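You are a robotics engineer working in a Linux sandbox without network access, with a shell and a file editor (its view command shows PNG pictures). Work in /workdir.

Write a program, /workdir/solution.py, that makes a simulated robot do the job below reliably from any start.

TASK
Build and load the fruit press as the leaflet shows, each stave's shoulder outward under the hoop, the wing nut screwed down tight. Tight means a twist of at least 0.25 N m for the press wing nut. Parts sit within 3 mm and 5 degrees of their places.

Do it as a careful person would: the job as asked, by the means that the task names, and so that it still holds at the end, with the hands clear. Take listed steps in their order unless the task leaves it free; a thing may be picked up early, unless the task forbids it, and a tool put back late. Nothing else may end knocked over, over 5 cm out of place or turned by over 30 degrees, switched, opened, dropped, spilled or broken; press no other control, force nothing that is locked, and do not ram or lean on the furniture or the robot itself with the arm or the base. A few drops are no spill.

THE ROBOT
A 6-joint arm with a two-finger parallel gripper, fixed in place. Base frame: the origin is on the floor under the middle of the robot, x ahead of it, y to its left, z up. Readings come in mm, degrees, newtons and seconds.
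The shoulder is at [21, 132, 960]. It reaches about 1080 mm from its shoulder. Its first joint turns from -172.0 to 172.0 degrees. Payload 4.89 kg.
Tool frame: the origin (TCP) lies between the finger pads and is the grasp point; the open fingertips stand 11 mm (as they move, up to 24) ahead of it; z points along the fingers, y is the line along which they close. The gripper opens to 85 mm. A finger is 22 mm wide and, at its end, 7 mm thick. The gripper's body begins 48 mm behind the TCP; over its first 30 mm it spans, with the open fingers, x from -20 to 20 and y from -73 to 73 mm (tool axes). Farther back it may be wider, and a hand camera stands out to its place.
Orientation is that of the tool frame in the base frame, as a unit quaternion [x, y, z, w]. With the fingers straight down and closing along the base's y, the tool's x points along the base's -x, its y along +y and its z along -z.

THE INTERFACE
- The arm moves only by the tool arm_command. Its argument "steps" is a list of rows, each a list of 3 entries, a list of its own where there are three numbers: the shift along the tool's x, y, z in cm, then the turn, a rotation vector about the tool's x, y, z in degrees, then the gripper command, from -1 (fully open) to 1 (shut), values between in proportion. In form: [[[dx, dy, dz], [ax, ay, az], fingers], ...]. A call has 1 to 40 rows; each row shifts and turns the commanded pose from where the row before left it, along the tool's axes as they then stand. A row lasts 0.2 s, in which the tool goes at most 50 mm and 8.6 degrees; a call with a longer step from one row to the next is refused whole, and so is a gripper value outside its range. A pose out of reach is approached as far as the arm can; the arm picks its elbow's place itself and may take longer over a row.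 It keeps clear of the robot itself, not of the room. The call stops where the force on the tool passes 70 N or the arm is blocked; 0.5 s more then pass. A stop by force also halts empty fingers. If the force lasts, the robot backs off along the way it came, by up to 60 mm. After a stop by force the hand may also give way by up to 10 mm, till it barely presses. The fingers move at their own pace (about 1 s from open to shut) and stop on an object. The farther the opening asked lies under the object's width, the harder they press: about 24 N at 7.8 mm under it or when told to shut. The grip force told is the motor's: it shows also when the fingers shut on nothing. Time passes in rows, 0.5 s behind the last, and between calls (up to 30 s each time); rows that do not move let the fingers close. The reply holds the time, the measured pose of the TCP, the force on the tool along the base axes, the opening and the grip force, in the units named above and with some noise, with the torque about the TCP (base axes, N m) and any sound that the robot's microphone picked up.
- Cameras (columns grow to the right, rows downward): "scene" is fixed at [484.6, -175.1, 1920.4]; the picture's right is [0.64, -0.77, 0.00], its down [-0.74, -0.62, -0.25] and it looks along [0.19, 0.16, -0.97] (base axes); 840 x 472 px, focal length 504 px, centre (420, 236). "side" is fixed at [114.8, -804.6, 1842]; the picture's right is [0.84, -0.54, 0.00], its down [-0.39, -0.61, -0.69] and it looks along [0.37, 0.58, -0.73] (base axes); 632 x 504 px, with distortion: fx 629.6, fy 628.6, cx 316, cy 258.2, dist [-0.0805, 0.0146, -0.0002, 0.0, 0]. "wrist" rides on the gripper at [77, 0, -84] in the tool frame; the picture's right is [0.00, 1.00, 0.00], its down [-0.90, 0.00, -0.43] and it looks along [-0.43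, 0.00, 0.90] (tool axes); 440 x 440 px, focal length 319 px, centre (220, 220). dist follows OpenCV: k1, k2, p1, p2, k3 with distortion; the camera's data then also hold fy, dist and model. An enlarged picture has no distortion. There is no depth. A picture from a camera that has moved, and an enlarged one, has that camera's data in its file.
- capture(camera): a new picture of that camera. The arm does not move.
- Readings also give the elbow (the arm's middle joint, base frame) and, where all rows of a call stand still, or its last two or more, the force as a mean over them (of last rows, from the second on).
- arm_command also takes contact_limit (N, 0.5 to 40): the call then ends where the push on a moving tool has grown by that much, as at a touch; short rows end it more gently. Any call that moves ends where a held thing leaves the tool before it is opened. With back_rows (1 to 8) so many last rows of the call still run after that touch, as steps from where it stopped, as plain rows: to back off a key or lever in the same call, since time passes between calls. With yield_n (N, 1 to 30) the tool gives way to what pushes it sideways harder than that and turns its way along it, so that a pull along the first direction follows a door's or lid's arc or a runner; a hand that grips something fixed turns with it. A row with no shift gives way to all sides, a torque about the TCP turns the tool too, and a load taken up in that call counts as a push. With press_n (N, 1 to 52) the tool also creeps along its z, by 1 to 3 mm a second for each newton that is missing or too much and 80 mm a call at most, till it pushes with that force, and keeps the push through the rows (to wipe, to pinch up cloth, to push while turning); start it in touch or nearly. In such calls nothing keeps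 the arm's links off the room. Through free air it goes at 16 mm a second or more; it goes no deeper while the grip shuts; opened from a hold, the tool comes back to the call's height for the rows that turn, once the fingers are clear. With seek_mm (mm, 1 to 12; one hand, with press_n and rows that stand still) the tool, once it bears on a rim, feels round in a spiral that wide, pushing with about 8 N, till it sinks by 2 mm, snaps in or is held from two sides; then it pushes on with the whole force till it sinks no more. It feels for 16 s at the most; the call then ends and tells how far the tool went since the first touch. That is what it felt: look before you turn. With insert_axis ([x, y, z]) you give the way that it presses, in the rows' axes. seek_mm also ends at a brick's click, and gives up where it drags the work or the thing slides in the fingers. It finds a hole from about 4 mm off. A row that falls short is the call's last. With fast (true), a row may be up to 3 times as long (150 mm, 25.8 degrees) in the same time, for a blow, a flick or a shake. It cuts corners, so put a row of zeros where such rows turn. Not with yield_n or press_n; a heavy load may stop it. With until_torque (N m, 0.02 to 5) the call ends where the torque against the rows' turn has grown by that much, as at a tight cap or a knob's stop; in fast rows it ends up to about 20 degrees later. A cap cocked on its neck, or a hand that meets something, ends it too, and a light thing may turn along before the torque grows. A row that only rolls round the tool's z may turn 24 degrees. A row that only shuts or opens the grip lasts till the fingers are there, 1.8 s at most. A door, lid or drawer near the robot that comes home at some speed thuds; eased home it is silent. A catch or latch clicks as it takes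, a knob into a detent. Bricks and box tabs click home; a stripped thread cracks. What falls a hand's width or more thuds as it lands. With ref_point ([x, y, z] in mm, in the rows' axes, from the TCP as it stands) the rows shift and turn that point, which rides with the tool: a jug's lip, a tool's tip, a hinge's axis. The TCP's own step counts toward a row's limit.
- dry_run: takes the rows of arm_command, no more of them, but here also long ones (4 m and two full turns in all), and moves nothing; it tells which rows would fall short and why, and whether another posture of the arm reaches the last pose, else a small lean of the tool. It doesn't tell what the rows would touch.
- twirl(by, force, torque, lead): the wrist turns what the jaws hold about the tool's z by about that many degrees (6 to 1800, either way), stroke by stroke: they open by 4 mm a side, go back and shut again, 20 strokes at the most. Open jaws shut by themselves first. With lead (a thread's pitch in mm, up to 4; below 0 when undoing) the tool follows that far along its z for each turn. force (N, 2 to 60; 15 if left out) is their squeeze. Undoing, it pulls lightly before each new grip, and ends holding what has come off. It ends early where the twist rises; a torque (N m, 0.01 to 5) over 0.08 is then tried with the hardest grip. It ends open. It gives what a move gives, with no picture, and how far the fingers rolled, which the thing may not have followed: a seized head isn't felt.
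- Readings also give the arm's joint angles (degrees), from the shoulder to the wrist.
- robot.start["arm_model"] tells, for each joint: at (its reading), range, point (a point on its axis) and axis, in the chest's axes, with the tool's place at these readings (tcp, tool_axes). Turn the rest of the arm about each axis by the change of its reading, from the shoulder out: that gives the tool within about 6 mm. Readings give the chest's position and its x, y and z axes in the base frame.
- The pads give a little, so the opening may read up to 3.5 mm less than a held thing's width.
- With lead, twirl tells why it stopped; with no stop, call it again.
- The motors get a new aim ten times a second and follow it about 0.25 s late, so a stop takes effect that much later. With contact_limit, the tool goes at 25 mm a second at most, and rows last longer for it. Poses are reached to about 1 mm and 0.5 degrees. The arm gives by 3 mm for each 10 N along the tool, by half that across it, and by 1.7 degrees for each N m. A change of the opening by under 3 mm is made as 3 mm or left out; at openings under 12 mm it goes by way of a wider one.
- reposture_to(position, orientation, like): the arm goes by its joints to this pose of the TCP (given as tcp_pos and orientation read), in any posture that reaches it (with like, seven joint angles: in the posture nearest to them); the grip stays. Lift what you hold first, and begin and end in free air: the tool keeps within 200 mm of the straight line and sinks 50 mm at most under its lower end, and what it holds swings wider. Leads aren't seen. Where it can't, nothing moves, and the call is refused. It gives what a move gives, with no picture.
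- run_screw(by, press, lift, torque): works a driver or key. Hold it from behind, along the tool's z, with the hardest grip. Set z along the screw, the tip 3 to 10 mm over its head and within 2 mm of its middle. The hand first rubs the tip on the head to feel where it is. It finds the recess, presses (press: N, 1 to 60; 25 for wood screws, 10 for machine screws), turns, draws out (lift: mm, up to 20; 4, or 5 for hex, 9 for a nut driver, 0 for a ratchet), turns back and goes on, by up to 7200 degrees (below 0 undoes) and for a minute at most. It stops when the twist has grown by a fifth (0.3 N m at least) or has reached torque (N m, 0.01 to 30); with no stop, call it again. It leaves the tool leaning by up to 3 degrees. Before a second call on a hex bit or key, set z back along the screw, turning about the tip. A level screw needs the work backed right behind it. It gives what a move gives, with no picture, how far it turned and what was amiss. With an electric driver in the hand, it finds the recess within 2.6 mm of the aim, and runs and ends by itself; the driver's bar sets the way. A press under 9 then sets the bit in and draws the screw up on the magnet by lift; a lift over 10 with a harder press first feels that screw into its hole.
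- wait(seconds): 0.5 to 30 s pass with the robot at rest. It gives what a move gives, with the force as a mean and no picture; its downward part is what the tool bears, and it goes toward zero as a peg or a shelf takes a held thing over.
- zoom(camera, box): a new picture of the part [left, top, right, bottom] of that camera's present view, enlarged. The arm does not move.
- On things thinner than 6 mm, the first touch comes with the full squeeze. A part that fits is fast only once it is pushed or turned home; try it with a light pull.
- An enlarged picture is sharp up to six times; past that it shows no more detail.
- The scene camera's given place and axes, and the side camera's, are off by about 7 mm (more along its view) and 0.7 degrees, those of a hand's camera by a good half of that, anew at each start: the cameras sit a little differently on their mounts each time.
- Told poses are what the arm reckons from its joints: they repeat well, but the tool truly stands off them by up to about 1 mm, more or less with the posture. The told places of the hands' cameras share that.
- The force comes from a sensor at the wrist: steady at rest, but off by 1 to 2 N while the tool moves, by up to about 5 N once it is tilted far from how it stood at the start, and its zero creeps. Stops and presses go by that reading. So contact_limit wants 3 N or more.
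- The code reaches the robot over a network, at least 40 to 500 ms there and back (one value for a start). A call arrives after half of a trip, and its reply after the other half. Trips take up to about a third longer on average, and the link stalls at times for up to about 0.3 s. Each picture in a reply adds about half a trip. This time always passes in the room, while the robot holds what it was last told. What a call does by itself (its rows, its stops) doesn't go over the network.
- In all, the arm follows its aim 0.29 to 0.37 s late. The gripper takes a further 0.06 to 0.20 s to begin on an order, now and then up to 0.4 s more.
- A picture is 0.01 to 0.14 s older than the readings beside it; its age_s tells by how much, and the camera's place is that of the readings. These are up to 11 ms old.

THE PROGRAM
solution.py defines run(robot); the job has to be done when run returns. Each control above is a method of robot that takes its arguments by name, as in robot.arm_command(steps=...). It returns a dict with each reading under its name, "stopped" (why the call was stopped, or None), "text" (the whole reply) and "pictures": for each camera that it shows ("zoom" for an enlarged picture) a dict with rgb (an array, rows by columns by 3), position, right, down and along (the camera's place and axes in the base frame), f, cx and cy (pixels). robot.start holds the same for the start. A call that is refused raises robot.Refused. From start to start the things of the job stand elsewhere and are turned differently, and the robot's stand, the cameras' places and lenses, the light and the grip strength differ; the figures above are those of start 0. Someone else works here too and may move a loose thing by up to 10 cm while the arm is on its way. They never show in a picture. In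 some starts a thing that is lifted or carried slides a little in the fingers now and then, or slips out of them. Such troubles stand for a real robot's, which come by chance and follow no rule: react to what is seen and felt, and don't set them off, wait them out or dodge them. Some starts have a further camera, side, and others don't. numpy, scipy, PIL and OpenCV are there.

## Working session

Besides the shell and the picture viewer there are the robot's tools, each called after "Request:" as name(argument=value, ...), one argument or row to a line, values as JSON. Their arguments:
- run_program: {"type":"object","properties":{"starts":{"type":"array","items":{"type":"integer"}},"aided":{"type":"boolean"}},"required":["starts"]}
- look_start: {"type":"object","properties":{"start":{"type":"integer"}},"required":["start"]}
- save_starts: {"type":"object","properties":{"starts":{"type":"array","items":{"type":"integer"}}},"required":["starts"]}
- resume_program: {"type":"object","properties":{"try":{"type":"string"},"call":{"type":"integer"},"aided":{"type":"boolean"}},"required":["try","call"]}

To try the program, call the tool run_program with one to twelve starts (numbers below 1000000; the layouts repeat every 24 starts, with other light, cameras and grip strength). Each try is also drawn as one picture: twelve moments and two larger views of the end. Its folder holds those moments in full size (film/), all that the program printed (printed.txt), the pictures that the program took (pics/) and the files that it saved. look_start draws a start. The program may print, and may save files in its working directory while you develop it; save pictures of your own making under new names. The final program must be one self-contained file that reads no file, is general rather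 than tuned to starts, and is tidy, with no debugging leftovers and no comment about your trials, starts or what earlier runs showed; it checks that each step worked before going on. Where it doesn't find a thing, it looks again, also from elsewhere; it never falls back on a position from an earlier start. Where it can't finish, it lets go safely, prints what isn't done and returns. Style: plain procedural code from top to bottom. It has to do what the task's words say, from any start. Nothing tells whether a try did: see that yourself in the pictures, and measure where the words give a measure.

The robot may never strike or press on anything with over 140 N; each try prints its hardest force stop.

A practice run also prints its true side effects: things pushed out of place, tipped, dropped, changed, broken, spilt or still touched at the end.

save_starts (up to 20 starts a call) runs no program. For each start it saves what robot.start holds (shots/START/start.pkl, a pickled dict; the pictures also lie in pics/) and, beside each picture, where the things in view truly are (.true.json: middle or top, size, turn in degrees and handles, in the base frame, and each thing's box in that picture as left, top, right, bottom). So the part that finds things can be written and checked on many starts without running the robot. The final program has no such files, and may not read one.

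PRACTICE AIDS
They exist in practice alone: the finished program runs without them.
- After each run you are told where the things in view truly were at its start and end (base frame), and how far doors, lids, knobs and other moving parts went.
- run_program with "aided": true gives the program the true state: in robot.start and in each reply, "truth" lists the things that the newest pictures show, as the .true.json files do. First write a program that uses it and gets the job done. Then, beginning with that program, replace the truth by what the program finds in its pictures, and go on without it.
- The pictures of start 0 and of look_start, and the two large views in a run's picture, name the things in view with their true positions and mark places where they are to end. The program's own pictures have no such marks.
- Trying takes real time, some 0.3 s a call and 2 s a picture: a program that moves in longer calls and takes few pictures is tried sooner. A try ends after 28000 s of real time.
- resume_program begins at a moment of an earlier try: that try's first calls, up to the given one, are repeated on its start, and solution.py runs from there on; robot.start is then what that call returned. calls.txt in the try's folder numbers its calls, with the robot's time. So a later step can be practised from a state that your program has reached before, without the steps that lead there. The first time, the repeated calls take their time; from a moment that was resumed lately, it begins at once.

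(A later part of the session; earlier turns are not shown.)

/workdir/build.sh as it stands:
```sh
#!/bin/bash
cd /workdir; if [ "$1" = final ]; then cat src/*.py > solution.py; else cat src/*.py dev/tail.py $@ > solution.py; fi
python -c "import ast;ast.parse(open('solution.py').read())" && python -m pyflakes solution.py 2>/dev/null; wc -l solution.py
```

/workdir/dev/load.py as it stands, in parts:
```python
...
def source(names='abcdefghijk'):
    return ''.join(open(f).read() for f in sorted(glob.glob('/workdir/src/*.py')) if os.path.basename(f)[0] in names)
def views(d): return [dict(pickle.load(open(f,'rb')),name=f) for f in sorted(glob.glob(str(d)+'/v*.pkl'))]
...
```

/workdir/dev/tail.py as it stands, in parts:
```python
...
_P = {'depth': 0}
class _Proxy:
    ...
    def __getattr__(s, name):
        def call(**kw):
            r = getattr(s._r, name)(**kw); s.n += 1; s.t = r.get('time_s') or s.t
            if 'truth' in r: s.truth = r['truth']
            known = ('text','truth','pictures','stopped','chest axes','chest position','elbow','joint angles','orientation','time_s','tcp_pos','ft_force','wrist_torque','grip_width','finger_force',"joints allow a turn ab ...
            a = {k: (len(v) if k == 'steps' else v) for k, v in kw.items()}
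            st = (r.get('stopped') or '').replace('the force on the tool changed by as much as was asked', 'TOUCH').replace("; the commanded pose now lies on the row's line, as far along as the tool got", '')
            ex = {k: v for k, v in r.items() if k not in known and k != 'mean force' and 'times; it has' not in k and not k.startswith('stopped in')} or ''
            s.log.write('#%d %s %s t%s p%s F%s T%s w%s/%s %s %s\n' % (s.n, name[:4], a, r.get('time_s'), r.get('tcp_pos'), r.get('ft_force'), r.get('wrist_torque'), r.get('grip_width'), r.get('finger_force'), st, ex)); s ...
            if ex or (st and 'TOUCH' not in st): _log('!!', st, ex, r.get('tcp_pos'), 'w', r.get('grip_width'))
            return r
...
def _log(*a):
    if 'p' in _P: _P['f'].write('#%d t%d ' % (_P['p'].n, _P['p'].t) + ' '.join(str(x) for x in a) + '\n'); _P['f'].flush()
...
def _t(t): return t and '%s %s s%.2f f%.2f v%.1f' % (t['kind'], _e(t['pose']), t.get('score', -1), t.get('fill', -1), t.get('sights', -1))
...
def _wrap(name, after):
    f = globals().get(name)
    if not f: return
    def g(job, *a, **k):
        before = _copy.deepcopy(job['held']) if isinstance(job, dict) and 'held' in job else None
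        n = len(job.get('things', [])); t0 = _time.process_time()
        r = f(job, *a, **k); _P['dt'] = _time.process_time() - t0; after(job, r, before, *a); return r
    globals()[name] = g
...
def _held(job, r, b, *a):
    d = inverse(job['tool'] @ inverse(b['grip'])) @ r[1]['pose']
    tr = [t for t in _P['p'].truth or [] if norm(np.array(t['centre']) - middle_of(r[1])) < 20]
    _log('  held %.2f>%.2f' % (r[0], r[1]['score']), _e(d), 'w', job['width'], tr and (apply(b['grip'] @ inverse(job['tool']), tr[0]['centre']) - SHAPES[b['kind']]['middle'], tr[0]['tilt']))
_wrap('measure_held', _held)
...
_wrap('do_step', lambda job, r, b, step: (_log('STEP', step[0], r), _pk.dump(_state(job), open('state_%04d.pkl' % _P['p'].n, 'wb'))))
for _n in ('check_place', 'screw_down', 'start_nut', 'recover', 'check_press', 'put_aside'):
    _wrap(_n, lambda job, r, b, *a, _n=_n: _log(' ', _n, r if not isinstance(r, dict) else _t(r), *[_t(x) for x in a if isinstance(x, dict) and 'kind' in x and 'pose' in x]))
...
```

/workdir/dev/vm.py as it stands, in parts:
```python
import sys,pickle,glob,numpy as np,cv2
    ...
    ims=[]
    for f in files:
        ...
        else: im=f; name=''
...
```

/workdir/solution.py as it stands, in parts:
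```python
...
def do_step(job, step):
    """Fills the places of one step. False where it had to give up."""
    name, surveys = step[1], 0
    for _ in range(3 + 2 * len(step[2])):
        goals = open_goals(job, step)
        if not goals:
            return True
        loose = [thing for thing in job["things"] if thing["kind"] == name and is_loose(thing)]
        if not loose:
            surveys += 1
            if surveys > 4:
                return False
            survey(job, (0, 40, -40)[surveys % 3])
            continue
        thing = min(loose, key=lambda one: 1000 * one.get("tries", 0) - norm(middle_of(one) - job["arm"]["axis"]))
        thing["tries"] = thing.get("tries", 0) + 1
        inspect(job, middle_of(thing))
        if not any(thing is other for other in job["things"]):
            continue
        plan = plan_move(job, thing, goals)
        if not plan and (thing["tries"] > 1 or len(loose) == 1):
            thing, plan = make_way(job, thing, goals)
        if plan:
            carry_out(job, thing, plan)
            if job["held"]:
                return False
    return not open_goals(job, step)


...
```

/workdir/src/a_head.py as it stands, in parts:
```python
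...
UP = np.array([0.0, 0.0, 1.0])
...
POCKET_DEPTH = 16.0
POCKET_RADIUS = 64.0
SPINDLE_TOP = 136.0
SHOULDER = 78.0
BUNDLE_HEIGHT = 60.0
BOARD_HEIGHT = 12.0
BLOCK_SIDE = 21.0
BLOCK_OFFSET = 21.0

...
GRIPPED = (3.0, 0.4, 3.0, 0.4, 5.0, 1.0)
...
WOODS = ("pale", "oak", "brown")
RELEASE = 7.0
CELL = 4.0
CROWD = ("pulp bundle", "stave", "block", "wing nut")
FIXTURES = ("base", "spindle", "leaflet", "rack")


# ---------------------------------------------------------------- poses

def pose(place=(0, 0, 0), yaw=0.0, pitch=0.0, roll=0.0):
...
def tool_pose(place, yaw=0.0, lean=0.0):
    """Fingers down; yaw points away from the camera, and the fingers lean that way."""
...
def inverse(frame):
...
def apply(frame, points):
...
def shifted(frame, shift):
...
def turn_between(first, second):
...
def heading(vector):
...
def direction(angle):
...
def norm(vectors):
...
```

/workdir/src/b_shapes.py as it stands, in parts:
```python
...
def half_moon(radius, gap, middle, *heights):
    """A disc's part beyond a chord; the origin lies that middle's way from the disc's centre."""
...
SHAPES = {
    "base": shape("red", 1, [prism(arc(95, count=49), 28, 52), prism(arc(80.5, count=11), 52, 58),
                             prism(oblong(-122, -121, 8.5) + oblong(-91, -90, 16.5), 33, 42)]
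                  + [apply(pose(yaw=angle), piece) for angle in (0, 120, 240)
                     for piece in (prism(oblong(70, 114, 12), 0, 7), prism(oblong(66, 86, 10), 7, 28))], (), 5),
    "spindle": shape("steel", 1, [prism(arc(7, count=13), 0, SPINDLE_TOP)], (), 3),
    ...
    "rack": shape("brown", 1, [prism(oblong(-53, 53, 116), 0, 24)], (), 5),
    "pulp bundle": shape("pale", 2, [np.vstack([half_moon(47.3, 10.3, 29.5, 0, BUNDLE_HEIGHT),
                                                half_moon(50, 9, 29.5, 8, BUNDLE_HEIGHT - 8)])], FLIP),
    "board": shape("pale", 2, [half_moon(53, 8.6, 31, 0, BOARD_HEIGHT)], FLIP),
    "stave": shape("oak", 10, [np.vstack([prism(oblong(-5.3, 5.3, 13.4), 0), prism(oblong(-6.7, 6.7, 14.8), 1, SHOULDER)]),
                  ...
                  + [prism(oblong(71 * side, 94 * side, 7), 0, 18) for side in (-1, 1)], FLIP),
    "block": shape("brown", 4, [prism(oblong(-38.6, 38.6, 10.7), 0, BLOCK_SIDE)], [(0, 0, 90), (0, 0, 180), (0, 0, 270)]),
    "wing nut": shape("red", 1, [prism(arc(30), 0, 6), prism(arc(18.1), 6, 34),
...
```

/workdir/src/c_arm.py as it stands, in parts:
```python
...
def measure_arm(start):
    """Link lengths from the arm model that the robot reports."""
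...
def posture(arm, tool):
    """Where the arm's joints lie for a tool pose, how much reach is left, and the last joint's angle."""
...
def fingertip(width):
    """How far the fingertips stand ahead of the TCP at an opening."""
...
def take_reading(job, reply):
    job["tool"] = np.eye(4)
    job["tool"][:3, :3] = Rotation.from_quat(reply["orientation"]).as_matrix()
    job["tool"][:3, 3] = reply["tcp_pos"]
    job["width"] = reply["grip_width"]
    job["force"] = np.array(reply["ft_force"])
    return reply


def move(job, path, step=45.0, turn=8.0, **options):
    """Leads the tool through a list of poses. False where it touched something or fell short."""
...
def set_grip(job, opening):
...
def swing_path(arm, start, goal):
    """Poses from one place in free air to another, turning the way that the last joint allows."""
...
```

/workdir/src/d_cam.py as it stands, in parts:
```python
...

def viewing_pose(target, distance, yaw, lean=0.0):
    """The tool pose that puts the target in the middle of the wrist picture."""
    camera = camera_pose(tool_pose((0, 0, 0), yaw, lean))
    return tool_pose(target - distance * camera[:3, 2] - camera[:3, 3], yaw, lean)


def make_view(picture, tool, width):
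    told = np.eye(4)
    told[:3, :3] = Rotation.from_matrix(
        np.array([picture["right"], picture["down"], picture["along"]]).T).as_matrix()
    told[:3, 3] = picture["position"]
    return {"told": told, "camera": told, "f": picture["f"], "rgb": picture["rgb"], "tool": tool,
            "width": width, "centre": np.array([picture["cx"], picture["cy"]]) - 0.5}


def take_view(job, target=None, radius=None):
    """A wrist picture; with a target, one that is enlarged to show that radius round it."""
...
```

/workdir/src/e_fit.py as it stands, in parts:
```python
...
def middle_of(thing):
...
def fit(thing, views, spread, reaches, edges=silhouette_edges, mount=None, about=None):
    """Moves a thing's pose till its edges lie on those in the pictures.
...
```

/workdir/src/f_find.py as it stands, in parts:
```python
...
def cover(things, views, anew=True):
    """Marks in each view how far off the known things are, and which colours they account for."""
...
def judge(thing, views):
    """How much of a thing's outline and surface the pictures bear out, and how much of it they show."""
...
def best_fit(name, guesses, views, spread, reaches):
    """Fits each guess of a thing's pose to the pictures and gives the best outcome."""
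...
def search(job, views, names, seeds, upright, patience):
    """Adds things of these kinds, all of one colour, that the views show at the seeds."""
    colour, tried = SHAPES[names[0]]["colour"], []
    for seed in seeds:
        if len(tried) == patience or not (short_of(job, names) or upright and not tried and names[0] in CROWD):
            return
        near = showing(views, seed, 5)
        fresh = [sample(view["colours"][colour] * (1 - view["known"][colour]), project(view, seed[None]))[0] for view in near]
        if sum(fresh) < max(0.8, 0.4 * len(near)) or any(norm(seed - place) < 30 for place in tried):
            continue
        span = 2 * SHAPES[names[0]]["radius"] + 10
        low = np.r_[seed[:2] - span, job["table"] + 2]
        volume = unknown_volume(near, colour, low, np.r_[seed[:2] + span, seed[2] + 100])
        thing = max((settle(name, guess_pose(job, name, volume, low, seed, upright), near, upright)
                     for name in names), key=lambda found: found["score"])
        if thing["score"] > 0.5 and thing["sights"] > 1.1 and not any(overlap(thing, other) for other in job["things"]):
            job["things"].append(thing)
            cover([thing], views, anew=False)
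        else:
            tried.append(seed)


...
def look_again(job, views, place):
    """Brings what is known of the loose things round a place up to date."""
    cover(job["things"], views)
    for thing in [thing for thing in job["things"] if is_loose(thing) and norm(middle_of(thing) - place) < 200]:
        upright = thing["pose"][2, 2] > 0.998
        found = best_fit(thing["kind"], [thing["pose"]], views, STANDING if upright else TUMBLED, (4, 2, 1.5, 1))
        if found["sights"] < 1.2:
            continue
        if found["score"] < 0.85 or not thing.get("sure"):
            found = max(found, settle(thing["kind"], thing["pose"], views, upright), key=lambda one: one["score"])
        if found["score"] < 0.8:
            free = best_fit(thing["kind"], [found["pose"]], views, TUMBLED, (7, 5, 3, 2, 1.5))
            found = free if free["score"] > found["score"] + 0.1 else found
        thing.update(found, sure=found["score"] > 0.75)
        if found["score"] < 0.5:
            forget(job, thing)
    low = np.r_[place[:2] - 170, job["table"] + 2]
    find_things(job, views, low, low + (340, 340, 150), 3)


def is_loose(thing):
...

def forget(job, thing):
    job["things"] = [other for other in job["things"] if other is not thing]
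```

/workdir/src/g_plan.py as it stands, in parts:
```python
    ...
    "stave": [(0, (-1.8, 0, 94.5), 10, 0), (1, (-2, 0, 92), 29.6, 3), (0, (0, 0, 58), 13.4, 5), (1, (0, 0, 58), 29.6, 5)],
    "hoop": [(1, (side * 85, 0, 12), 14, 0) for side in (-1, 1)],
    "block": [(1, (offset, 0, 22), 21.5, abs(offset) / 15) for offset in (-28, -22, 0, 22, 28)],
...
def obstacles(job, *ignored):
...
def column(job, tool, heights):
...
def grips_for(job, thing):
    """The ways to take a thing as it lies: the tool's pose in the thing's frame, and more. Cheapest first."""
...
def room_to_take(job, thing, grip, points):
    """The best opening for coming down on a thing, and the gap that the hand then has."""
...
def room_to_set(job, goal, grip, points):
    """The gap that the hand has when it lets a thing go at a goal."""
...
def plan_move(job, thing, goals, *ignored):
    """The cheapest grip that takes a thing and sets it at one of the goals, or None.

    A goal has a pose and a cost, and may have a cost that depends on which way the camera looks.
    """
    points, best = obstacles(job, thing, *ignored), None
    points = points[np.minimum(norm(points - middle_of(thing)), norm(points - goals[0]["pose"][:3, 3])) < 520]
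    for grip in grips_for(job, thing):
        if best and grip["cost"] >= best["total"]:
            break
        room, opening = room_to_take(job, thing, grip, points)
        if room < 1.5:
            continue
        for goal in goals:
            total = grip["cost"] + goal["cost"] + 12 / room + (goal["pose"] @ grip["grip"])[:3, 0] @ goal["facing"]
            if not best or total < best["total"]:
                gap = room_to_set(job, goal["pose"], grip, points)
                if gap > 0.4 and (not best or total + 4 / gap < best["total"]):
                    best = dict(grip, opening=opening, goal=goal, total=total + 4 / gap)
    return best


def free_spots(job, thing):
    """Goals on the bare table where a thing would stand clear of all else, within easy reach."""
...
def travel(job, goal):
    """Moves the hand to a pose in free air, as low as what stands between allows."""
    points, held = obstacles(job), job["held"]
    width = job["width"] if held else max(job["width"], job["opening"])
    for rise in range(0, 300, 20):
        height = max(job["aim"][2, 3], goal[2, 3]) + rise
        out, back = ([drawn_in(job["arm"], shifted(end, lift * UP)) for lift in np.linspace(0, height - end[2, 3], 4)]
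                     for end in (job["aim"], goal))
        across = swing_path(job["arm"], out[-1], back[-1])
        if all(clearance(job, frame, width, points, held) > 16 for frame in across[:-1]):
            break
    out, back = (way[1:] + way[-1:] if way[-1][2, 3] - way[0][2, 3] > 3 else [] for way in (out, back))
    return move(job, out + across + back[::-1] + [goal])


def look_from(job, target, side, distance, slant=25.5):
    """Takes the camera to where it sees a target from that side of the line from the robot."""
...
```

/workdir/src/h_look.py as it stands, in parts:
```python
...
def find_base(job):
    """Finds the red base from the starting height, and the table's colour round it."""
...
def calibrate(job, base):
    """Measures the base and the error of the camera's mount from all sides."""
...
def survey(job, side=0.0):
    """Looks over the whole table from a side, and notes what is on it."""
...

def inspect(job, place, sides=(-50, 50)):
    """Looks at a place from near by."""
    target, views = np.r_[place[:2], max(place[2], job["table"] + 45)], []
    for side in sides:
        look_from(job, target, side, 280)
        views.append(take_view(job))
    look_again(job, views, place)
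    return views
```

Request:
resume_program(
  try="012_start25",
  call=482,
  aided=true,
)

```text
start 25: the program ran to its end; ended at 1301 s after 86 calls; force stops 0; side effects: none; picture: runs/014_start25/film.png
truly, at the start (base frame, mm): oak stave middle [817.0, -10.0, 792.0], turned -136.0 degrees; oak stave middle [923.0, 59.0, 792.0], turned -95.0 degrees; oak stave middle [979.0, 330.0, 792.0], turned 150.0 degrees; oak stave middle [659.0, 287.0, 792.0], turned 94.0 degrees; oak stave middle [968.0, 219.0, 792.0], turned -82.0 degrees; oak stave middle [727.0, 392.0, 792.0], turned 19.0 degrees; oak stave middle [685.0, 3.0, 792.0], turned 37.0 degrees; oak stave middle [671.0, 111.0, 792.0], turned 40.0 degrees; oak stave middle [758.0, 70.0, 792.0], turned 7.0 degrees; oak stave middle [840.0, -212.0, 792.0], turned -49.0 degrees; pulp bundle middle [613.0, -2.0, 771.0], turned 156.0 degrees; half-moon board middle [651.0, 225.0, 747.0], turned 71.0 degrees; pulp bundle middle [628.0, -168.0, 771.0], turned 175.0 degrees; half-moon board middle [645.0, 379.0, 747.0], turned 160.0 degrees; press block middle [921.0, -200.0, 751.0], turned 161.0 degrees; press block middle [671.0, -639.0, 751.0], turned -99.0 degrees
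truly, at the end (base frame, mm): oak stave middle [760.0, -164.0, 834.0], turned -91.0 degrees; oak stave middle [699.0, -80.0, 834.0], turned 162.0 degrees; oak stave middle [760.0, -36.0, 835.0], turned 90.0 degrees; oak stave middle [821.0, -119.0, 834.0], turned -18.0 degrees; oak stave middle [722.0, -48.0, 834.0], turned 126.0 degrees; oak stave middle [798.0, -48.0, 834.0], turned 54.0 degrees; oak stave middle [821.0, -80.0, 834.0], turned 18.0 degrees; oak stave middle [723.0, -152.0, 835.0], turned -126.0 degrees; oak stave middle [798.0, -152.0, 835.0], turned -54.0 degrees; oak stave middle [699.0, -120.0, 834.0], turned -162.0 degrees; pulp bundle middle [760.0, -70.0, 813.0], turned 90.0 degrees; half-moon board middle [761.0, -131.0, 851.0], turned -90.0 degrees; pulp bundle middle [759.0, -130.0, 813.0], turned -90.0 degrees; half-moon board middle [760.0, -69.0, 851.0], turned 89.0 degrees; press block middle [761.0, -79.0, 891.0], turned 0.0 degrees; press block middle [739.0, -98.0, 869.0], turned -90.0 degrees
time_s: 1278.8
tcp_pos: [760.0, -100.1, 931.8]
orientation: [-0.67, 0.742, -0.001, -0.001]
ft_force: [-0.3, 0.1, 3.3]
wrist_torque: [0.02, 0.3, -0.42]
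grip_width: 35.3
finger_force: 41.4
joint angles: [-19.0, 32.7, 0.0, 78.9, 111.6, 90.2, -103.2]
elbow: [279.1, -68.1, 1317.9]
joints allow a turn about the tool's z of: [280.0, -70.0]
chest position: [0.1, -0.1, 959.9]
chest axes: [[1.0, 0.0, 0.0], [0.0, 1.0, 0.0], [0.0, 0.0, 1.0]]
stopped in row 5: the torque grew by the amount asked; the commanded pose is now the measured one
```

```bash
cd /workdir && ./lg 014; python dev/vm.py 2 440 $(ls runs/014*/pics/*zoom.png | tail -2)
```

```text
#4 inspect 0s [643. -266.] [2, 4] wi88 
#10 TAKE True wing nut [643.3 -266.2 739.5][2.3 -0.1 -0.1] s0.88 grip [0. 0. 34.1][180. 0. 180.] w36 o58 c1.3 -> [760. -99.9 918.2][80.1 -0. 0.] w 36.0
#14 lower h-5.2 [-0.2 0. -5.2][0.3 0.2 0.2] F [-0.8 -2.1 -5.3]
#15 turn z 912.1 roll 50.7 [-0.8, -0.7, 4.9] [0.13, 0.06, 0.04] 36.0 
#20 turn z 910.2 roll 50.7 [-0.9, -0.6, 6.7] [0.11, 0.01, 0.06] 36.0 
#25 turn z 907.4 roll 50.6 [-0.5, -0.7, 4.6] [0.25, -0.02, 0.06] 36.0 
#30 turn z 905.2 roll 50.7 [-1.0, -0.5, 5.5] [0.2, -0.14, 0.07] 36.0 
#35 turn z 904.3 roll 50.3 [-3.1, 2.7, 5.7] [0.27, -0.26, 0.02] 36.0 
#40 turn z 903.4 roll 50.8 [-0.3, -0.4, 5.4] [0.18, -0.11, 0.05] 36.0 
#45 turn z 902.4 roll 50.6 [0.3, 1.5, 6.0] [0.21, -0.1, 0.06] 36.0 
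#50 turn z 901.5 roll 50.4 [0.8, 1.2, 5.7] [0.25, -0.13, 0.03] 36.0 
#55 turn z 900.7 roll 50.6 [-0.4, -1.0, 5.3] [0.2, -0.03, 0.05] 36.0 
#60 turn z 899.6 roll 50.7 [0.6, 2.1, 6.3] [-0.04, 0.2, 0.01] 35.6 
#65 turn z 898.8 roll 50.8 [1.1, 1.5, 5.7] [0.14, -0.01, 0.05] 35.6 
#70 turn z 897.7 roll 50.6 [0.3, 1.4, 5.2] [0.3, -0.51, 0.03] 35.6 
#75 !! stopped in row 5: the torque grew by the amount asked; the commanded pose is now the measured one [760.0, -100.1, 931.8] w 35.3
#75 turn z 897.7 roll -103.2 [-0.3, 0.1, 3.3] [0.02, 0.3, -0.42] 35.3 stopped in row 5: the torque grew by the amount asked; the c 
#76 step z 897.7 roll -102.4 [-0.7, 0.4, 2.1] [-0.01, -0.05, 0.02] 35.3 
#77 step z 897.8 roll -100.4 [0.7, 0.3, 1.6] [0.03, 0.15, 0.02] 34.7 
#78 step z 897.8 roll -99.0 [-0.3, -0.4, 2.4] [0.15, 0.29, 0.32] 34.7 
#79 step z 897.7 roll -97.0 [-0.9, -0.3, 1.0] [-0.01, -0.18, 0.53] 34.7 
#80 wait z 897.7 roll -96.7 [-0.3, -0.1, 1.2] [-0.02, -0.17, 0.35] 34.7 
#86 END cpu 3Traceback (most recent call last):
  File "/workdir/dev/vm.py", line 13, in <module>
    if __name__=='__main__': vm(sys.argv[3:],cols=int(sys.argv[1]),size=int(sys.argv[2]),rot=False)
                             ~~^^^^^^^^^^^^^^^^^^^^^^^^^^^^^^^^^^^^^^^^^^^^^^^^^^^^^^^^^^^^^^^^^^^^
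  File "/workdir/dev/vm.py", line 6, in vm
    v=pickle.load(open(f,'rb')); im=v['rgb']; name=f.split('/')[-1][:-4]
_pickle.UnpicklingError: A load persistent id instruction was encountered, but no persistent_load function was specified.
```

View /workdir/m0.png

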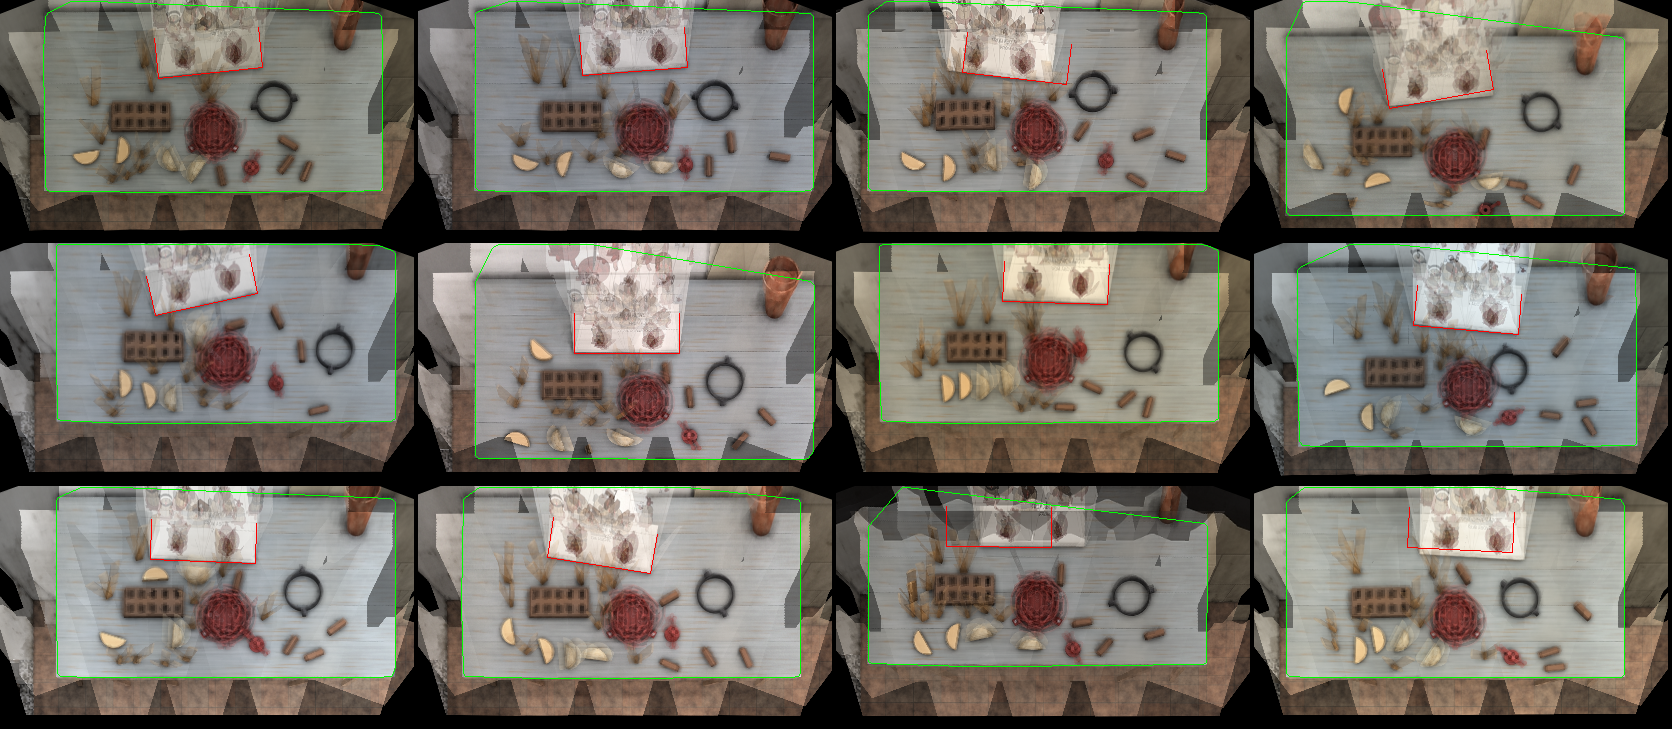

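```bash
cd /workdir && cat > src/i_steps.py <<'E'


# ---------------------------------------------------------------- taking and setting down

def holding(job):
    """Whether the shut fingers still have something between them."""
    if job["width"] < 4:
        job["held"] = None
    return job["held"] is not None


def held_pose(job):
    return job["tool"] @ inverse(job["held"]["grip"])


def measure_held(job, gain):
    """Looks whether the held thing has slid in the fingers; a new pose has to fit better by that gain."""
    view = take_view(job)
    thing = {"kind": job["held"]["kind"], "pose": held_pose(job)}
    cover([], [view])
    before = judge(thing, [view])
    fit(thing, [view], GRIPPED, (8, 6, 4, 2, 1.5, 1), about=job["tool"] @ pose((0, 0, fingertip(job["width"]) - 8)))
    if judge(thing, [view]) > max(0.5, before + gain):
        job["held"]["grip"] = inverse(thing["pose"]) @ job["tool"]
    return before, thing


def trimmed(job, goal, point):
    """The goal, shifted by as much as a point that rides with the tool lags behind its aim."""
    return shifted(goal, (apply(job["aim"], point) - apply(job["tool"], point)).clip(-2, 2))


def take(job, thing, plan):
    """Grips a thing after a last look from above it. False where it wasn't there."""
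    tool = thing["pose"] @ plan["grip"]
    job["opening"] = plan["opening"]
    if not travel(job, column(job, tool, [80])[0]):
        return False
    view = take_view(job)
    cover([other for other in job["things"] if other is not thing], [view])
    found = best_fit(thing["kind"], [thing["pose"]], [view], (2, 2, 0.1, 0.1, 0.1, 3), (3, 2, 1))
    if found["sights"] > 0.25 and found["score"] < 0.5 * thing["score"]:
        return False
    move(job, column(job, tool, (55, 35)), step=20)
    if move(job, [trimmed(job, tool, np.zeros(3))], step=5, contact_limit=5):
        set_grip(job, 0)
        if abs(job["width"] - plan["width"]) < 4:
            job["held"] = dict(plan, grip=inverse(thing["pose"]) @ job["tool"], moves=thing.get("moves", 0) + 1)
            forget(job, thing)
            return True
        set_grip(job, plan["opening"])
    move(job, column(job, job["aim"], (20, 50, 80)), step=20)
    return False


def let_go(job):
    """Opens the fingers a little and draws the hand up; gives the thing as it was left."""
    thing = {"kind": job["held"]["kind"], "pose": held_pose(job), "moves": job["held"]["moves"], "score": 0.5}
    set_grip(job, job["width"] + RELEASE)
    job["held"] = None
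    job["things"].append(thing)
    move(job, column(job, job["aim"], (8, 20, 40, 70, 100)), step=20)
    return thing


def lower(job, goal, entry):
    """Lowers the held thing on to a goal till it bears. Gives how high it then is over the goal."""
    tool = goal @ job["held"]["grip"]
    foot = inverse(job["held"]["grip"])[:3, 3]
    if move(job, [trimmed(job, shifted(tool, (entry + 5) * UP), foot)], step=5, contact_limit=TOUCH):
        tool = trimmed(job, tool, foot)
        move(job, [shifted(tool, (entry + 3) * UP), shifted(tool, -12 * UP)], step=2, contact_limit=TOUCH)
    return held_pose(job)[2, 3] - goal[2, 3]


def set_down(job, goal):
    """Carries the held thing to a goal and feels for its seat there. False where it finds none or is lost."""
    entry, frame = goal.get("entry", 0.0), goal["pose"]
    if norm(held_pose(job)[:3, 3] - frame[:3, 3]) > 8 or norm(turn_between(held_pose(job), frame)) > 12:
        if not move(job, column(job, job["aim"], (5, 15, 30, 55, 80)), step=25):
            return False
        if not travel(job, shifted(frame @ job["held"]["grip"], (entry + 35) * UP)):
            return False
        measure_held(job, 0.25)
    else:
        entry = 0.0
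        move(job, [shifted(job["aim"], 3 * UP)])
    along = np.cross((frame @ job["held"]["grip"])[:3, 1], UP)
    for attempt, (ahead, aside) in enumerate(FEELERS):
        height = lower(job, shifted(frame, ahead * along + aside * np.cross(UP, along)), entry) if holding(job) else 0
        if not holding(job) or height < max(4.0, entry / 3):
            return holding(job)
        move(job, [shifted(job["aim"], (4 if attempt else 25) * UP)], step=10)
        if attempt == 0 and holding(job):
            measure_held(job, 0.0)
    return False


def put_aside(job):
    """Stands the held thing on a free spot of the table, or failing that lets it go where it bears."""
    thing = {"kind": job["held"]["kind"], "pose": held_pose(job)}
    points = obstacles(job)
    spots = [spot for spot in free_spots(job, thing) if room_to_set(job, spot["pose"], job["held"], points) > 8]
    if not (spots and set_down(job, spots[0])) and holding(job):
        move(job, [shifted(job["aim"], -200 * UP)], step=5, contact_limit=TOUCH)
    return let_go(job) if holding(job) else None


def look_for_fallen(job):
    """Looks for what has slipped out of the hand, and whether it has upset the press."""
    below = np.r_[job["tool"][:2, 3], job["table"] + 45]
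    known = len(job["things"])
    move(job, column(job, job["aim"], (20, 50)), step=20)
    if norm(below - job["press"][:3, 3]) < 220:
        check_press(job)
    inspect(job, below, (-70, 0, 70), 330)
    if len(job["things"]) <= known:
        survey(job)


def carry_out(job, thing, plan):
    """Takes a thing to the plan's goal and checks it there."""
    if not take(job, thing, plan):
        return
    goal = plan["goal"]
    if set_down(job, goal):
        if "place" in goal and thing["kind"] == "wing nut":
            return
        thing = let_go(job)
        if "place" in goal:
            thing.update(place=goal["place"], goal=goal["pose"], pose=goal["pose"])
            check_place(job, thing)
    elif not holding(job) or not put_aside(job):
        look_for_fallen(job)


# ---------------------------------------------------------------- checking the press

def press_views(job, height, sides):
    target, views = apply(job["press"], height * UP), []
    for side in sides:
        look_from(job, target, side, 270)
        views.append(take_view(job, target, 110))
    return views


def in_place(job, thing, views):
    """Whether the views show a part at its goal; if they don't, it counts as loose again."""
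    cover([other for other in job["things"] if other is not thing], views)
    spread = (0.5, 0.5, 6, 1.5, 1.5, 2) if thing["kind"] == "stave" else (3, 3, 1, 1, 1, 4)
    found = best_fit(thing["kind"], [thing["goal"]], views, spread, (4, 3, 2, 1.5, 1))
    error = middle_of(found) - apply(thing["goal"], SHAPES[thing["kind"]]["middle"])
    thing["check"] = dict(found, pose=inverse(thing["goal"]) @ found["pose"])
    limit = 2.6 if thing["kind"] in ("stave", "hoop") or thing["moves"] > 3 else 1.6
    if found["sights"] < 0.5 or (found["score"] > (0.2 if thing["kind"] == "hoop" else 0.5) and norm(error[:2]) < limit
                                 and error[2] < 4 and norm(turn_between(thing["goal"], found["pose"])) < 3.5):
        return True
    del thing["place"]
    thing.update(found)
    return False


def check_place(job, thing):
    """Looks at a part that has just been set in the press."""
    if thing["kind"] != "stave":
        return in_place(job, thing, press_views(job, middle_of(thing)[2] - job["press"][2, 3], (-50, 50)))


def check_press(job):
    """Looks from all round at the parts in the press that nothing lies on."""
    placed = [thing for thing in job["things"] if "place" in thing]
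    views = press_views(job, 70, (-140, -45, 45, 140))
    top = [thing for thing in placed if thing["place"][0] == placed[-1]["place"][0]]
    return all([in_place(job, thing, views) for thing in top])


# ---------------------------------------------------------------- the wing nut

def twist(job, angle, rows, **options):
    """Turns the held nut by an angle in each of some rows, and gives the reply."""
    steps = [[[0, 0, 0], [0, 0, angle], 1]] * rows + [[[0, 0, 0], [0, 0, 0], 1]] * (rows < 40)
    return take_reading(job, job["robot"].arm_command(steps=steps, **options))


def grip_anew(job, tool):
    """Lets go of the nut, turns back over its wings to a pose and grips it there."""
    set_grip(job, job["held"]["width"] + 10)
    job["aim"] = job["tool"]
    move(job, [shifted(job["aim"], 28 * UP)], step=15)
    move(job, swing_path(job["arm"], job["aim"], shifted(tool, 28 * UP)))
    move(job, [trimmed(job, tool, np.zeros(3))], step=5, contact_limit=TOUCH)
    set_grip(job, 0)


def screw_down(job):
    """Screws the held nut down half a turn at a time, tightens it and lets go. False where it isn't tight."""
    start = job["held"]["goal"]["pose"] @ job["held"]["grip"]
    top, tight = job["tool"][2, 3], False
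    for stroke in range(30):
        reply = twist(job, 4.5, 40, press_n=6, until_torque=0.15)
        if not holding(job):
            return False
        if reply["stopped"]:
            for _ in range(20):
                torque = twist(job, 1.0, 1)["wrist_torque"][2]
                if tight := torque > TIGHT:
                    break
            if tight:
                break
        grip_anew(job, shifted(start, (job["tool"][2, 3] - start[2, 3]) * UP))
    job["aim"] = job["tool"]
    nut = let_go(job)
    nut["place"] = ("the wing nut", 0)
    return tight and top - nut["pose"][2, 3]


# ---------------------------------------------------------------- the leaflet's steps

def leaflet_steps():
    """Each step's words, its kind of part, how deep the parts sink in, and their places in the press's frame."""
    pile = BUNDLE_HEIGHT + BOARD_HEIGHT
    return [
        ("the pulp bundles", "pulp bundle", POCKET_DEPTH, [pose(29.5 * direction(yaw), yaw) for yaw in (90, 270)]),
        ("the boards", "board", 0, [pose(31 * direction(yaw) + BUNDLE_HEIGHT * UP, yaw) for yaw in (90, 270)]),
        ("the staves", "stave", POCKET_DEPTH, [pose(POCKET_RADIUS * direction(yaw), yaw) for yaw in range(18, 360, 36)]),
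        ("the hoop", "hoop", 25, [pose(SHOULDER * UP, 90)]),
        ("the lower blocks", "block", 0, [pose((side * BLOCK_OFFSET, 0, pile), 90) for side in (1, -1)]),
        ("the upper blocks", "block", 0, [pose((0, side * BLOCK_OFFSET, pile + BLOCK_SIDE)) for side in (1, -1)]),
        ("the wing nut", "wing nut", THREAD_LEAD_IN, [pose((SPINDLE_TOP - THREAD_LEAD_IN) * UP)]),
    ]


def open_goals(job, step):
    """The goals for the places of a step that are still empty."""
    words, name, entry, places = step
    filled = [thing["place"][1] for thing in job["things"] if thing.get("place", [None])[0] == words]
    goals = []
    for index, place in enumerate(places):
        if index in filled:
            continue
        frame, cost, facing, turns = job["press"] @ place, 0.5, np.zeros(3), [0]
        if name == "stave":
            before, after = ((index + side) % len(places) in filled for side in (-1, 1))
            cost, facing = 1.5 - 0.7 * (before or after), 0.5 * (int(before) - int(after)) * frame[:3, 1]
        elif name == "wing nut":
            tool = frame @ tool_pose((0, 0, 0))
            turn = posture(job["arm"], tool)["roll"] - STROKE_START
            turns, facing, cost = [turn, turn + 180], -5 * (pose(yaw=turn) @ tool)[:3, 0], 5
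        elif name in ("hoop", "block"):
            turns = [0, 180]
        goals += [{"pose": frame @ pose(yaw=turn), "cost": cost, "facing": facing, "entry": entry, "place": (words, index)}
                  for turn in turns]
    return sorted(goals, key=lambda goal: goal["cost"])


def make_way(job, thing, goals):
    """A plan that sets a thing, or one that is in its way, down on a free spot."""
    def distance(other):
        return min(norm(middle_of(other) - place) for place in (middle_of(thing), job["press"][:3, 3]))

    near = sorted((other for other in job["things"] if is_loose(other) and other is not thing and distance(other) < 190),
                  key=distance)
    movers = [other for other in near if plan_move(job, thing, goals, other)]
    if any(room_to_set(job, goal["pose"], grip, obstacles(job, thing)) > LEAST_GAP
           for grip in grips_for(job, {"kind": thing["kind"], "pose": goals[0]["pose"]}) for goal in goals[:2]):
        movers.insert(0, thing)
    for mover in sorted(movers + near, key=lambda other: other.get("moves", 0) // 2):
        if plan_move(job, mover, free_spots(job, mover)):
            if mover is not thing:
                inspect(job, middle_of(mover))
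            return mover, is_known(job, mover) and plan_move(job, mover, free_spots(job, mover))
    forget(job, thing)
    return thing, None


def next_part(job, name):
    """The loose part of a kind to take next: one that lies in the press, or else the farthest."""
    def order(thing):
        in_press = norm((middle_of(thing) - job["press"][:3, 3])[:2]) < 90
        return not in_press, thing.get("tries", 0), -norm(middle_of(thing) - job["arm"]["axis"])
    return min((thing for thing in job["things"] if thing["kind"] == name and is_loose(thing)), key=order, default=None)


def do_step(job, step):
    """Fills the places of one step. False where it had to give up."""
    name, surveys = step[1], 0
    for _ in range(14 + 3 * len(step[3])):
        goals = open_goals(job, step)
        if not goals:
            if name != "stave" or check_press(job):
                return True
            continue
        thing = next_part(job, name)
        if not thing:
            surveys += 1
            if surveys > 4:
                return False
            survey(job, (0, 40, -40)[surveys % 3])
            continue
        thing["tries"] = thing.get("tries", 0) + 1
        inspect(job, middle_of(thing))
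        if not is_known(job, thing):
            continue
        plan = plan_move(job, thing, goals)
        if not plan and next_part(job, name) is thing:
            thing, plan = make_way(job, thing, goals)
        if plan:
            carry_out(job, thing, plan)
        if job["held"]:
            return screw_down(job)
    return False


def begin(robot):
    job = {"robot": robot, "arm": measure_arm(robot.start), "opening": 85.0, "mount": np.zeros(6),
           "cast": np.zeros(2), "things": [], "held": None, "chance": np.random.default_rng(0)}
    take_reading(job, robot.start)
    job["aim"] = job["tool"]
    return job


def run(robot):
    job = begin(robot)
    base = find_base(job)
    if not base or not calibrate(job, base):
        print("Not done: the press was not found.")
        return
    survey(job)
    steps = leaflet_steps()
    while steps and do_step(job, steps[0]):
        del steps[0]
    move(job, column(job, job["aim"], [80]))
    print("Not done: " + ", ".join(step[0] for step in steps) + "." if steps else "The press is built and tight.")
E
python - <<'E'
import re
def sub(f,a,b,n=1):
    s=open('/workdir/src/'+f).read(); assert a in s,(f,a); open('/workdir/src/'+f,'w').write(s.replace(a,b) if n==0 else s.replace(a,b,n))
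sub('a_head.py','''BUNDLE_HEIGHT = 60.0
BOARD_HEIGHT = 12.0
BLOCK_SIDE = 21.0
''','''THREAD_LEAD_IN = 5.0
BUNDLE_HEIGHT = 62.0
BOARD_HEIGHT = 14.0
BLOCK_SIDE = 22.0
''')
sub('a_head.py','''RELEASE = 7.0
''','''RELEASE = 7.0
LEAST_GAP = 0.4
TOUCH = 6.0
TIGHT = 0.4
STROKE_START = -130.0
FEELERS = ((0, 0), (0, 0), (2.5, 0), (-2.5, 0), (0, 1.8), (0, -1.8), (5, 0), (-5, 0))
''')
sub('b_shapes.py','half_moon(47.3, 10.3, 29.5, 0, BUNDLE_HEIGHT)','half_moon(47.3, 10.3, 29.5, 0, 60)')
sub('b_shapes.py','8, BUNDLE_HEIGHT - 8)','8, 52)')
sub('b_shapes.py','half_moon(53, 8.6, 31, 0, BOARD_HEIGHT)','half_moon(53, 8.6, 31, 1, 13)')
sub('b_shapes.py','10.7), 0, BLOCK_SIDE)','10.7), 0.3, 21.7)')
sub('g_plan.py','(side * 85, 0, 12), 14, 0)','(side * 85, 0, 12), 16, 0)')
sub('g_plan.py','''    for grip in grips_for(job, thing):
        if best and grip["cost"] >= best["total"]:
            break
        room, opening = room_to_take(job, thing, grip, points)
        if room < 1.5:
            continue
        for goal in goals:
            total = grip["cost"] + goal["cost"] + 12 / room + (goal["pose"] @ grip["grip"])[:3, 0] @ goal["facing"]
            if not best or total < best["total"]:
                gap = room_to_set(job, goal["pose"], grip, points)
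                if gap > 0.4 and (not best or total + 4 / gap < best["total"]):
                    best = dict(grip, opening=opening, goal=goal, total=total + 4 / gap)
    return best
''','''    least = min(goal["cost"] - norm(goal["facing"]) for goal in goals)
    for grip in grips_for(job, thing):
        if best and grip["cost"] + least + 1.5 >= best["total"]:
            break
        room, opening = room_to_take(job, thing, grip, points)
        for goal in goals if room > 1.5 else ():
            tool = goal["pose"] @ grip["grip"]
            total = grip["cost"] + goal["cost"] + 12 / room + tool[:3, 0] @ goal["facing"]
            if thing["kind"] == "wing nut" and "place" in goal and tool[2, 2] > -0.999:
                continue
            if not best or total + 0.4 < best["total"]:
                gap = room_to_set(job, goal["pose"], grip, points)
                if gap > LEAST_GAP and (not best or total + 4 / gap < best["total"]):
                    best = dict(grip, opening=opening, goal=goal, total=total + 4 / gap)
    return best
''')
sub('g_plan.py','''    points, best = obstacles(job, thing, *ignored), None
''','''    if not goals:
        return None
    points, best = obstacles(job, thing, *ignored), None
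''')
sub('g_plan.py','''    for rise in range(0, 300, 20):
        height = max(job["aim"][2, 3], goal[2, 3]) + rise
''','''    lowest = max(job["aim"][2, 3], goal[2, 3])
    if norm(goal[:2, 3] - job["aim"][:2, 3]) > 60:
        lowest = max(lowest, job["table"] + 120 + (held["grip"][2, 3] if held else 25))
    for height in lowest + np.arange(0, 300, 20):
''')
sub('h_look.py','''def inspect(job, place, sides=(-50, 50)):''','''def inspect(job, place, sides=(-50, 50), distance=280):''')
sub('h_look.py','look_from(job, target, side, 280)','look_from(job, target, side, distance)')
sub('f_find.py','low + (340, 340, 150)','low + (340, 340, 190)')
sub('f_find.py','''def forget(job, thing):''','''def is_known(job, thing):
    return any(thing is other for other in job["things"])


def forget(job, thing):''')
sub('f_find.py','if thing["score"] > 0.5 and thing["sights"] > 1.1 and','if thing["score"] > (0.5 if upright else 0.6) and thing["sights"] > 1.1 and')
s=open('/workdir/src/d_cam.py').read()
a=s.index('def viewing_pose'); b=s.index('def make_view'); open('/workdir/src/d_cam.py','w').write(s[:a]+s[b:])
s=open('/workdir/dev/tail.py').read()
s=s.replace("for _n in ('check_place', 'screw_down', 'start_nut', 'recover', 'check_press', 'put_aside'):","""_wrap('in_place', lambda job, r, b, t, v: _log('  CHECK', r, _t(t['check'])))
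_wrap('twist', lambda job, r, b, a, n: (a < 2 or r['stopped']) and _log('  twist', a, r['tcp_pos'][2], r['joint angles'][-1], r['wrist_torque']))
for _n in ('screw_down', 'look_for_fallen', 'check_press', 'put_aside'):""")
s=s.replace("tr[0]['centre']) - SHAPES[b['kind']]['middle'], tr[0]['tilt']))","tr[0]['centre']) - SHAPES[b['kind']]['middle'], tr[0]['tilt']), 'USED' if abs(job['held']['grip'] - b['grip']).max() > 0 else '')")
s=s.replace("if ex or (st and 'TOUCH' not in st)","if ex or (st and 'TOUCH' not in st and 'torque grew' not in st)")
open('/workdir/dev/tail.py','w').write(s)
E
./build.sh
```

```text
1409 solution.py
```

```bash
cd /workdir && python - <<'E'
s=open('src/i_steps.py').read()
a=s.index('def twist('); b=s.index("# ---------------------------------------------------------------- the leaflet's steps")
s=s[:a]+'''def round_spindle(job, tool, angle):
    """Poses that take the tool round the spindle by an angle, clockwise as seen from above."""
    parts = np.linspace(0, angle, int(abs(angle) / 4.7) + 2)[1:]
    return [job["press"] @ pose(yaw=-part) @ inverse(job["press"]) @ tool for part in parts]


def stroke(job):
    """Presses on the nut and turns it as far as the wrist goes. False where the twist rises first."""
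    angle = STROKE_END - posture(job["arm"], job["tool"])["roll"]
    return move(job, round_spindle(job, job["aim"], angle), press_n=6, until_torque=0.15)


def start_nut(job):
    """Turns the held nut on to the thread, and tries with a light pull whether it has caught."""
    for _ in range(3):
        if stroke(job):
            if not move(job, [shifted(job["aim"], 9 * UP)], step=1, contact_limit=11):
                return holding(job)
        elif holding(job):
            move(job, round_spindle(job, job["aim"], STROKE_START - posture(job["arm"], job["tool"])["roll"]))
        if not (holding(job) and move(job, [shifted(job["aim"], 25 * UP)], step=5, contact_limit=11)
                and set_down(job, job["held"]["goal"])):
            break
    return False


def grip_anew(job):
    """Lets go of the nut, turns back over its wings by half a turn and grips it again."""
    tool = tool_pose((*job["press"][:2, 3], job["tool"][2, 3]), heading(job["tool"][:3, 0]))
    set_grip(job, job["held"]["width"] + 10)
    job["aim"] = job["tool"]
    raised = shifted(job["aim"], 28 * UP)
    move(job, [raised, raised] + round_spindle(job, raised, -180)[::3][:-1] + [shifted(tool, 28 * UP)], step=15, turn=20)
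    move(job, [trimmed(job, tool, np.zeros(3))], step=5, contact_limit=TOUCH)
    set_grip(job, 0)


def tighten(job):
    """Turns on degree by degree till the nut bears the twist wanted."""
    for _ in range(20):
        move(job, round_spindle(job, job["aim"], 1.0))
        if job["torque"][2] > TIGHT:
            return True
    return False


def screw_down(job):
    """Screws the started nut down on the blocks, tightens it and lets go. False where it isn't tight."""
    top, tight = job["tool"][2, 3], False
    for _ in range(24):
        if posture(job["arm"], job["tool"])["roll"] > STROKE_END - 90:
            grip_anew(job)
        tight = holding(job) and not stroke(job) and tighten(job)
        if tight or not holding(job):
            break
    down = top - job["tool"][2, 3]
    set_grip(job, job["width"] + 14)
    job["held"], job["aim"] = None, job["tool"]
    move(job, column(job, job["aim"], (10, 30, 60)), step=20)
    return tight and down > 6


'''+s[b:]
s=s.replace('''    if set_down(job, goal):
        if "place" in goal and thing["kind"] == "wing nut":
            return
        thing = let_go(job)
''','''    threaded = "place" in goal and thing["kind"] == "wing nut"
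    if set_down(job, goal) and (not threaded or start_nut(job)):
        if threaded:
            return
        thing = let_go(job)
''')
open('src/i_steps.py','w').write(s)
def sub(f,a,b,n=1):
    s=open('/workdir/src/'+f).read(); assert a in s,(f,a); open('/workdir/src/'+f,'w').write(s.replace(a,b) if n==0 else s.replace(a,b,n))
sub('a_head.py','STROKE_START = -130.0\n','STROKE_START = -130.0\nSTROKE_END = 130.0\n')
sub('c_arm.py','''    job["force"] = np.array(reply["ft_force"])
''','''    job["force"] = np.array(reply["ft_force"])
    job["torque"] = np.array(reply["wrist_torque"])
''')
s=open('/workdir/dev/tail.py').read()
a=s.index("_wrap('twist'"); b=s.index("for _n in (")
s=s[:a]+"_wrap('tighten', lambda job, r, b: _log('  tighten', r, job['tool'][2, 3].round(1), job['torque'].tolist()))\n_wrap('stroke', lambda job, r, b: _P['f'].write('[%.1f %.2f]' % (job['tool'][2, 3], job['torque'][2])))\n"+s[b:]
s=s.replace("for _n in ('screw_down',","for _n in ('start_nut', 'screw_down',")
open('/workdir/dev/tail.py','w').write(s)
E
./build.sh
```

```text
1437 solution.py
```

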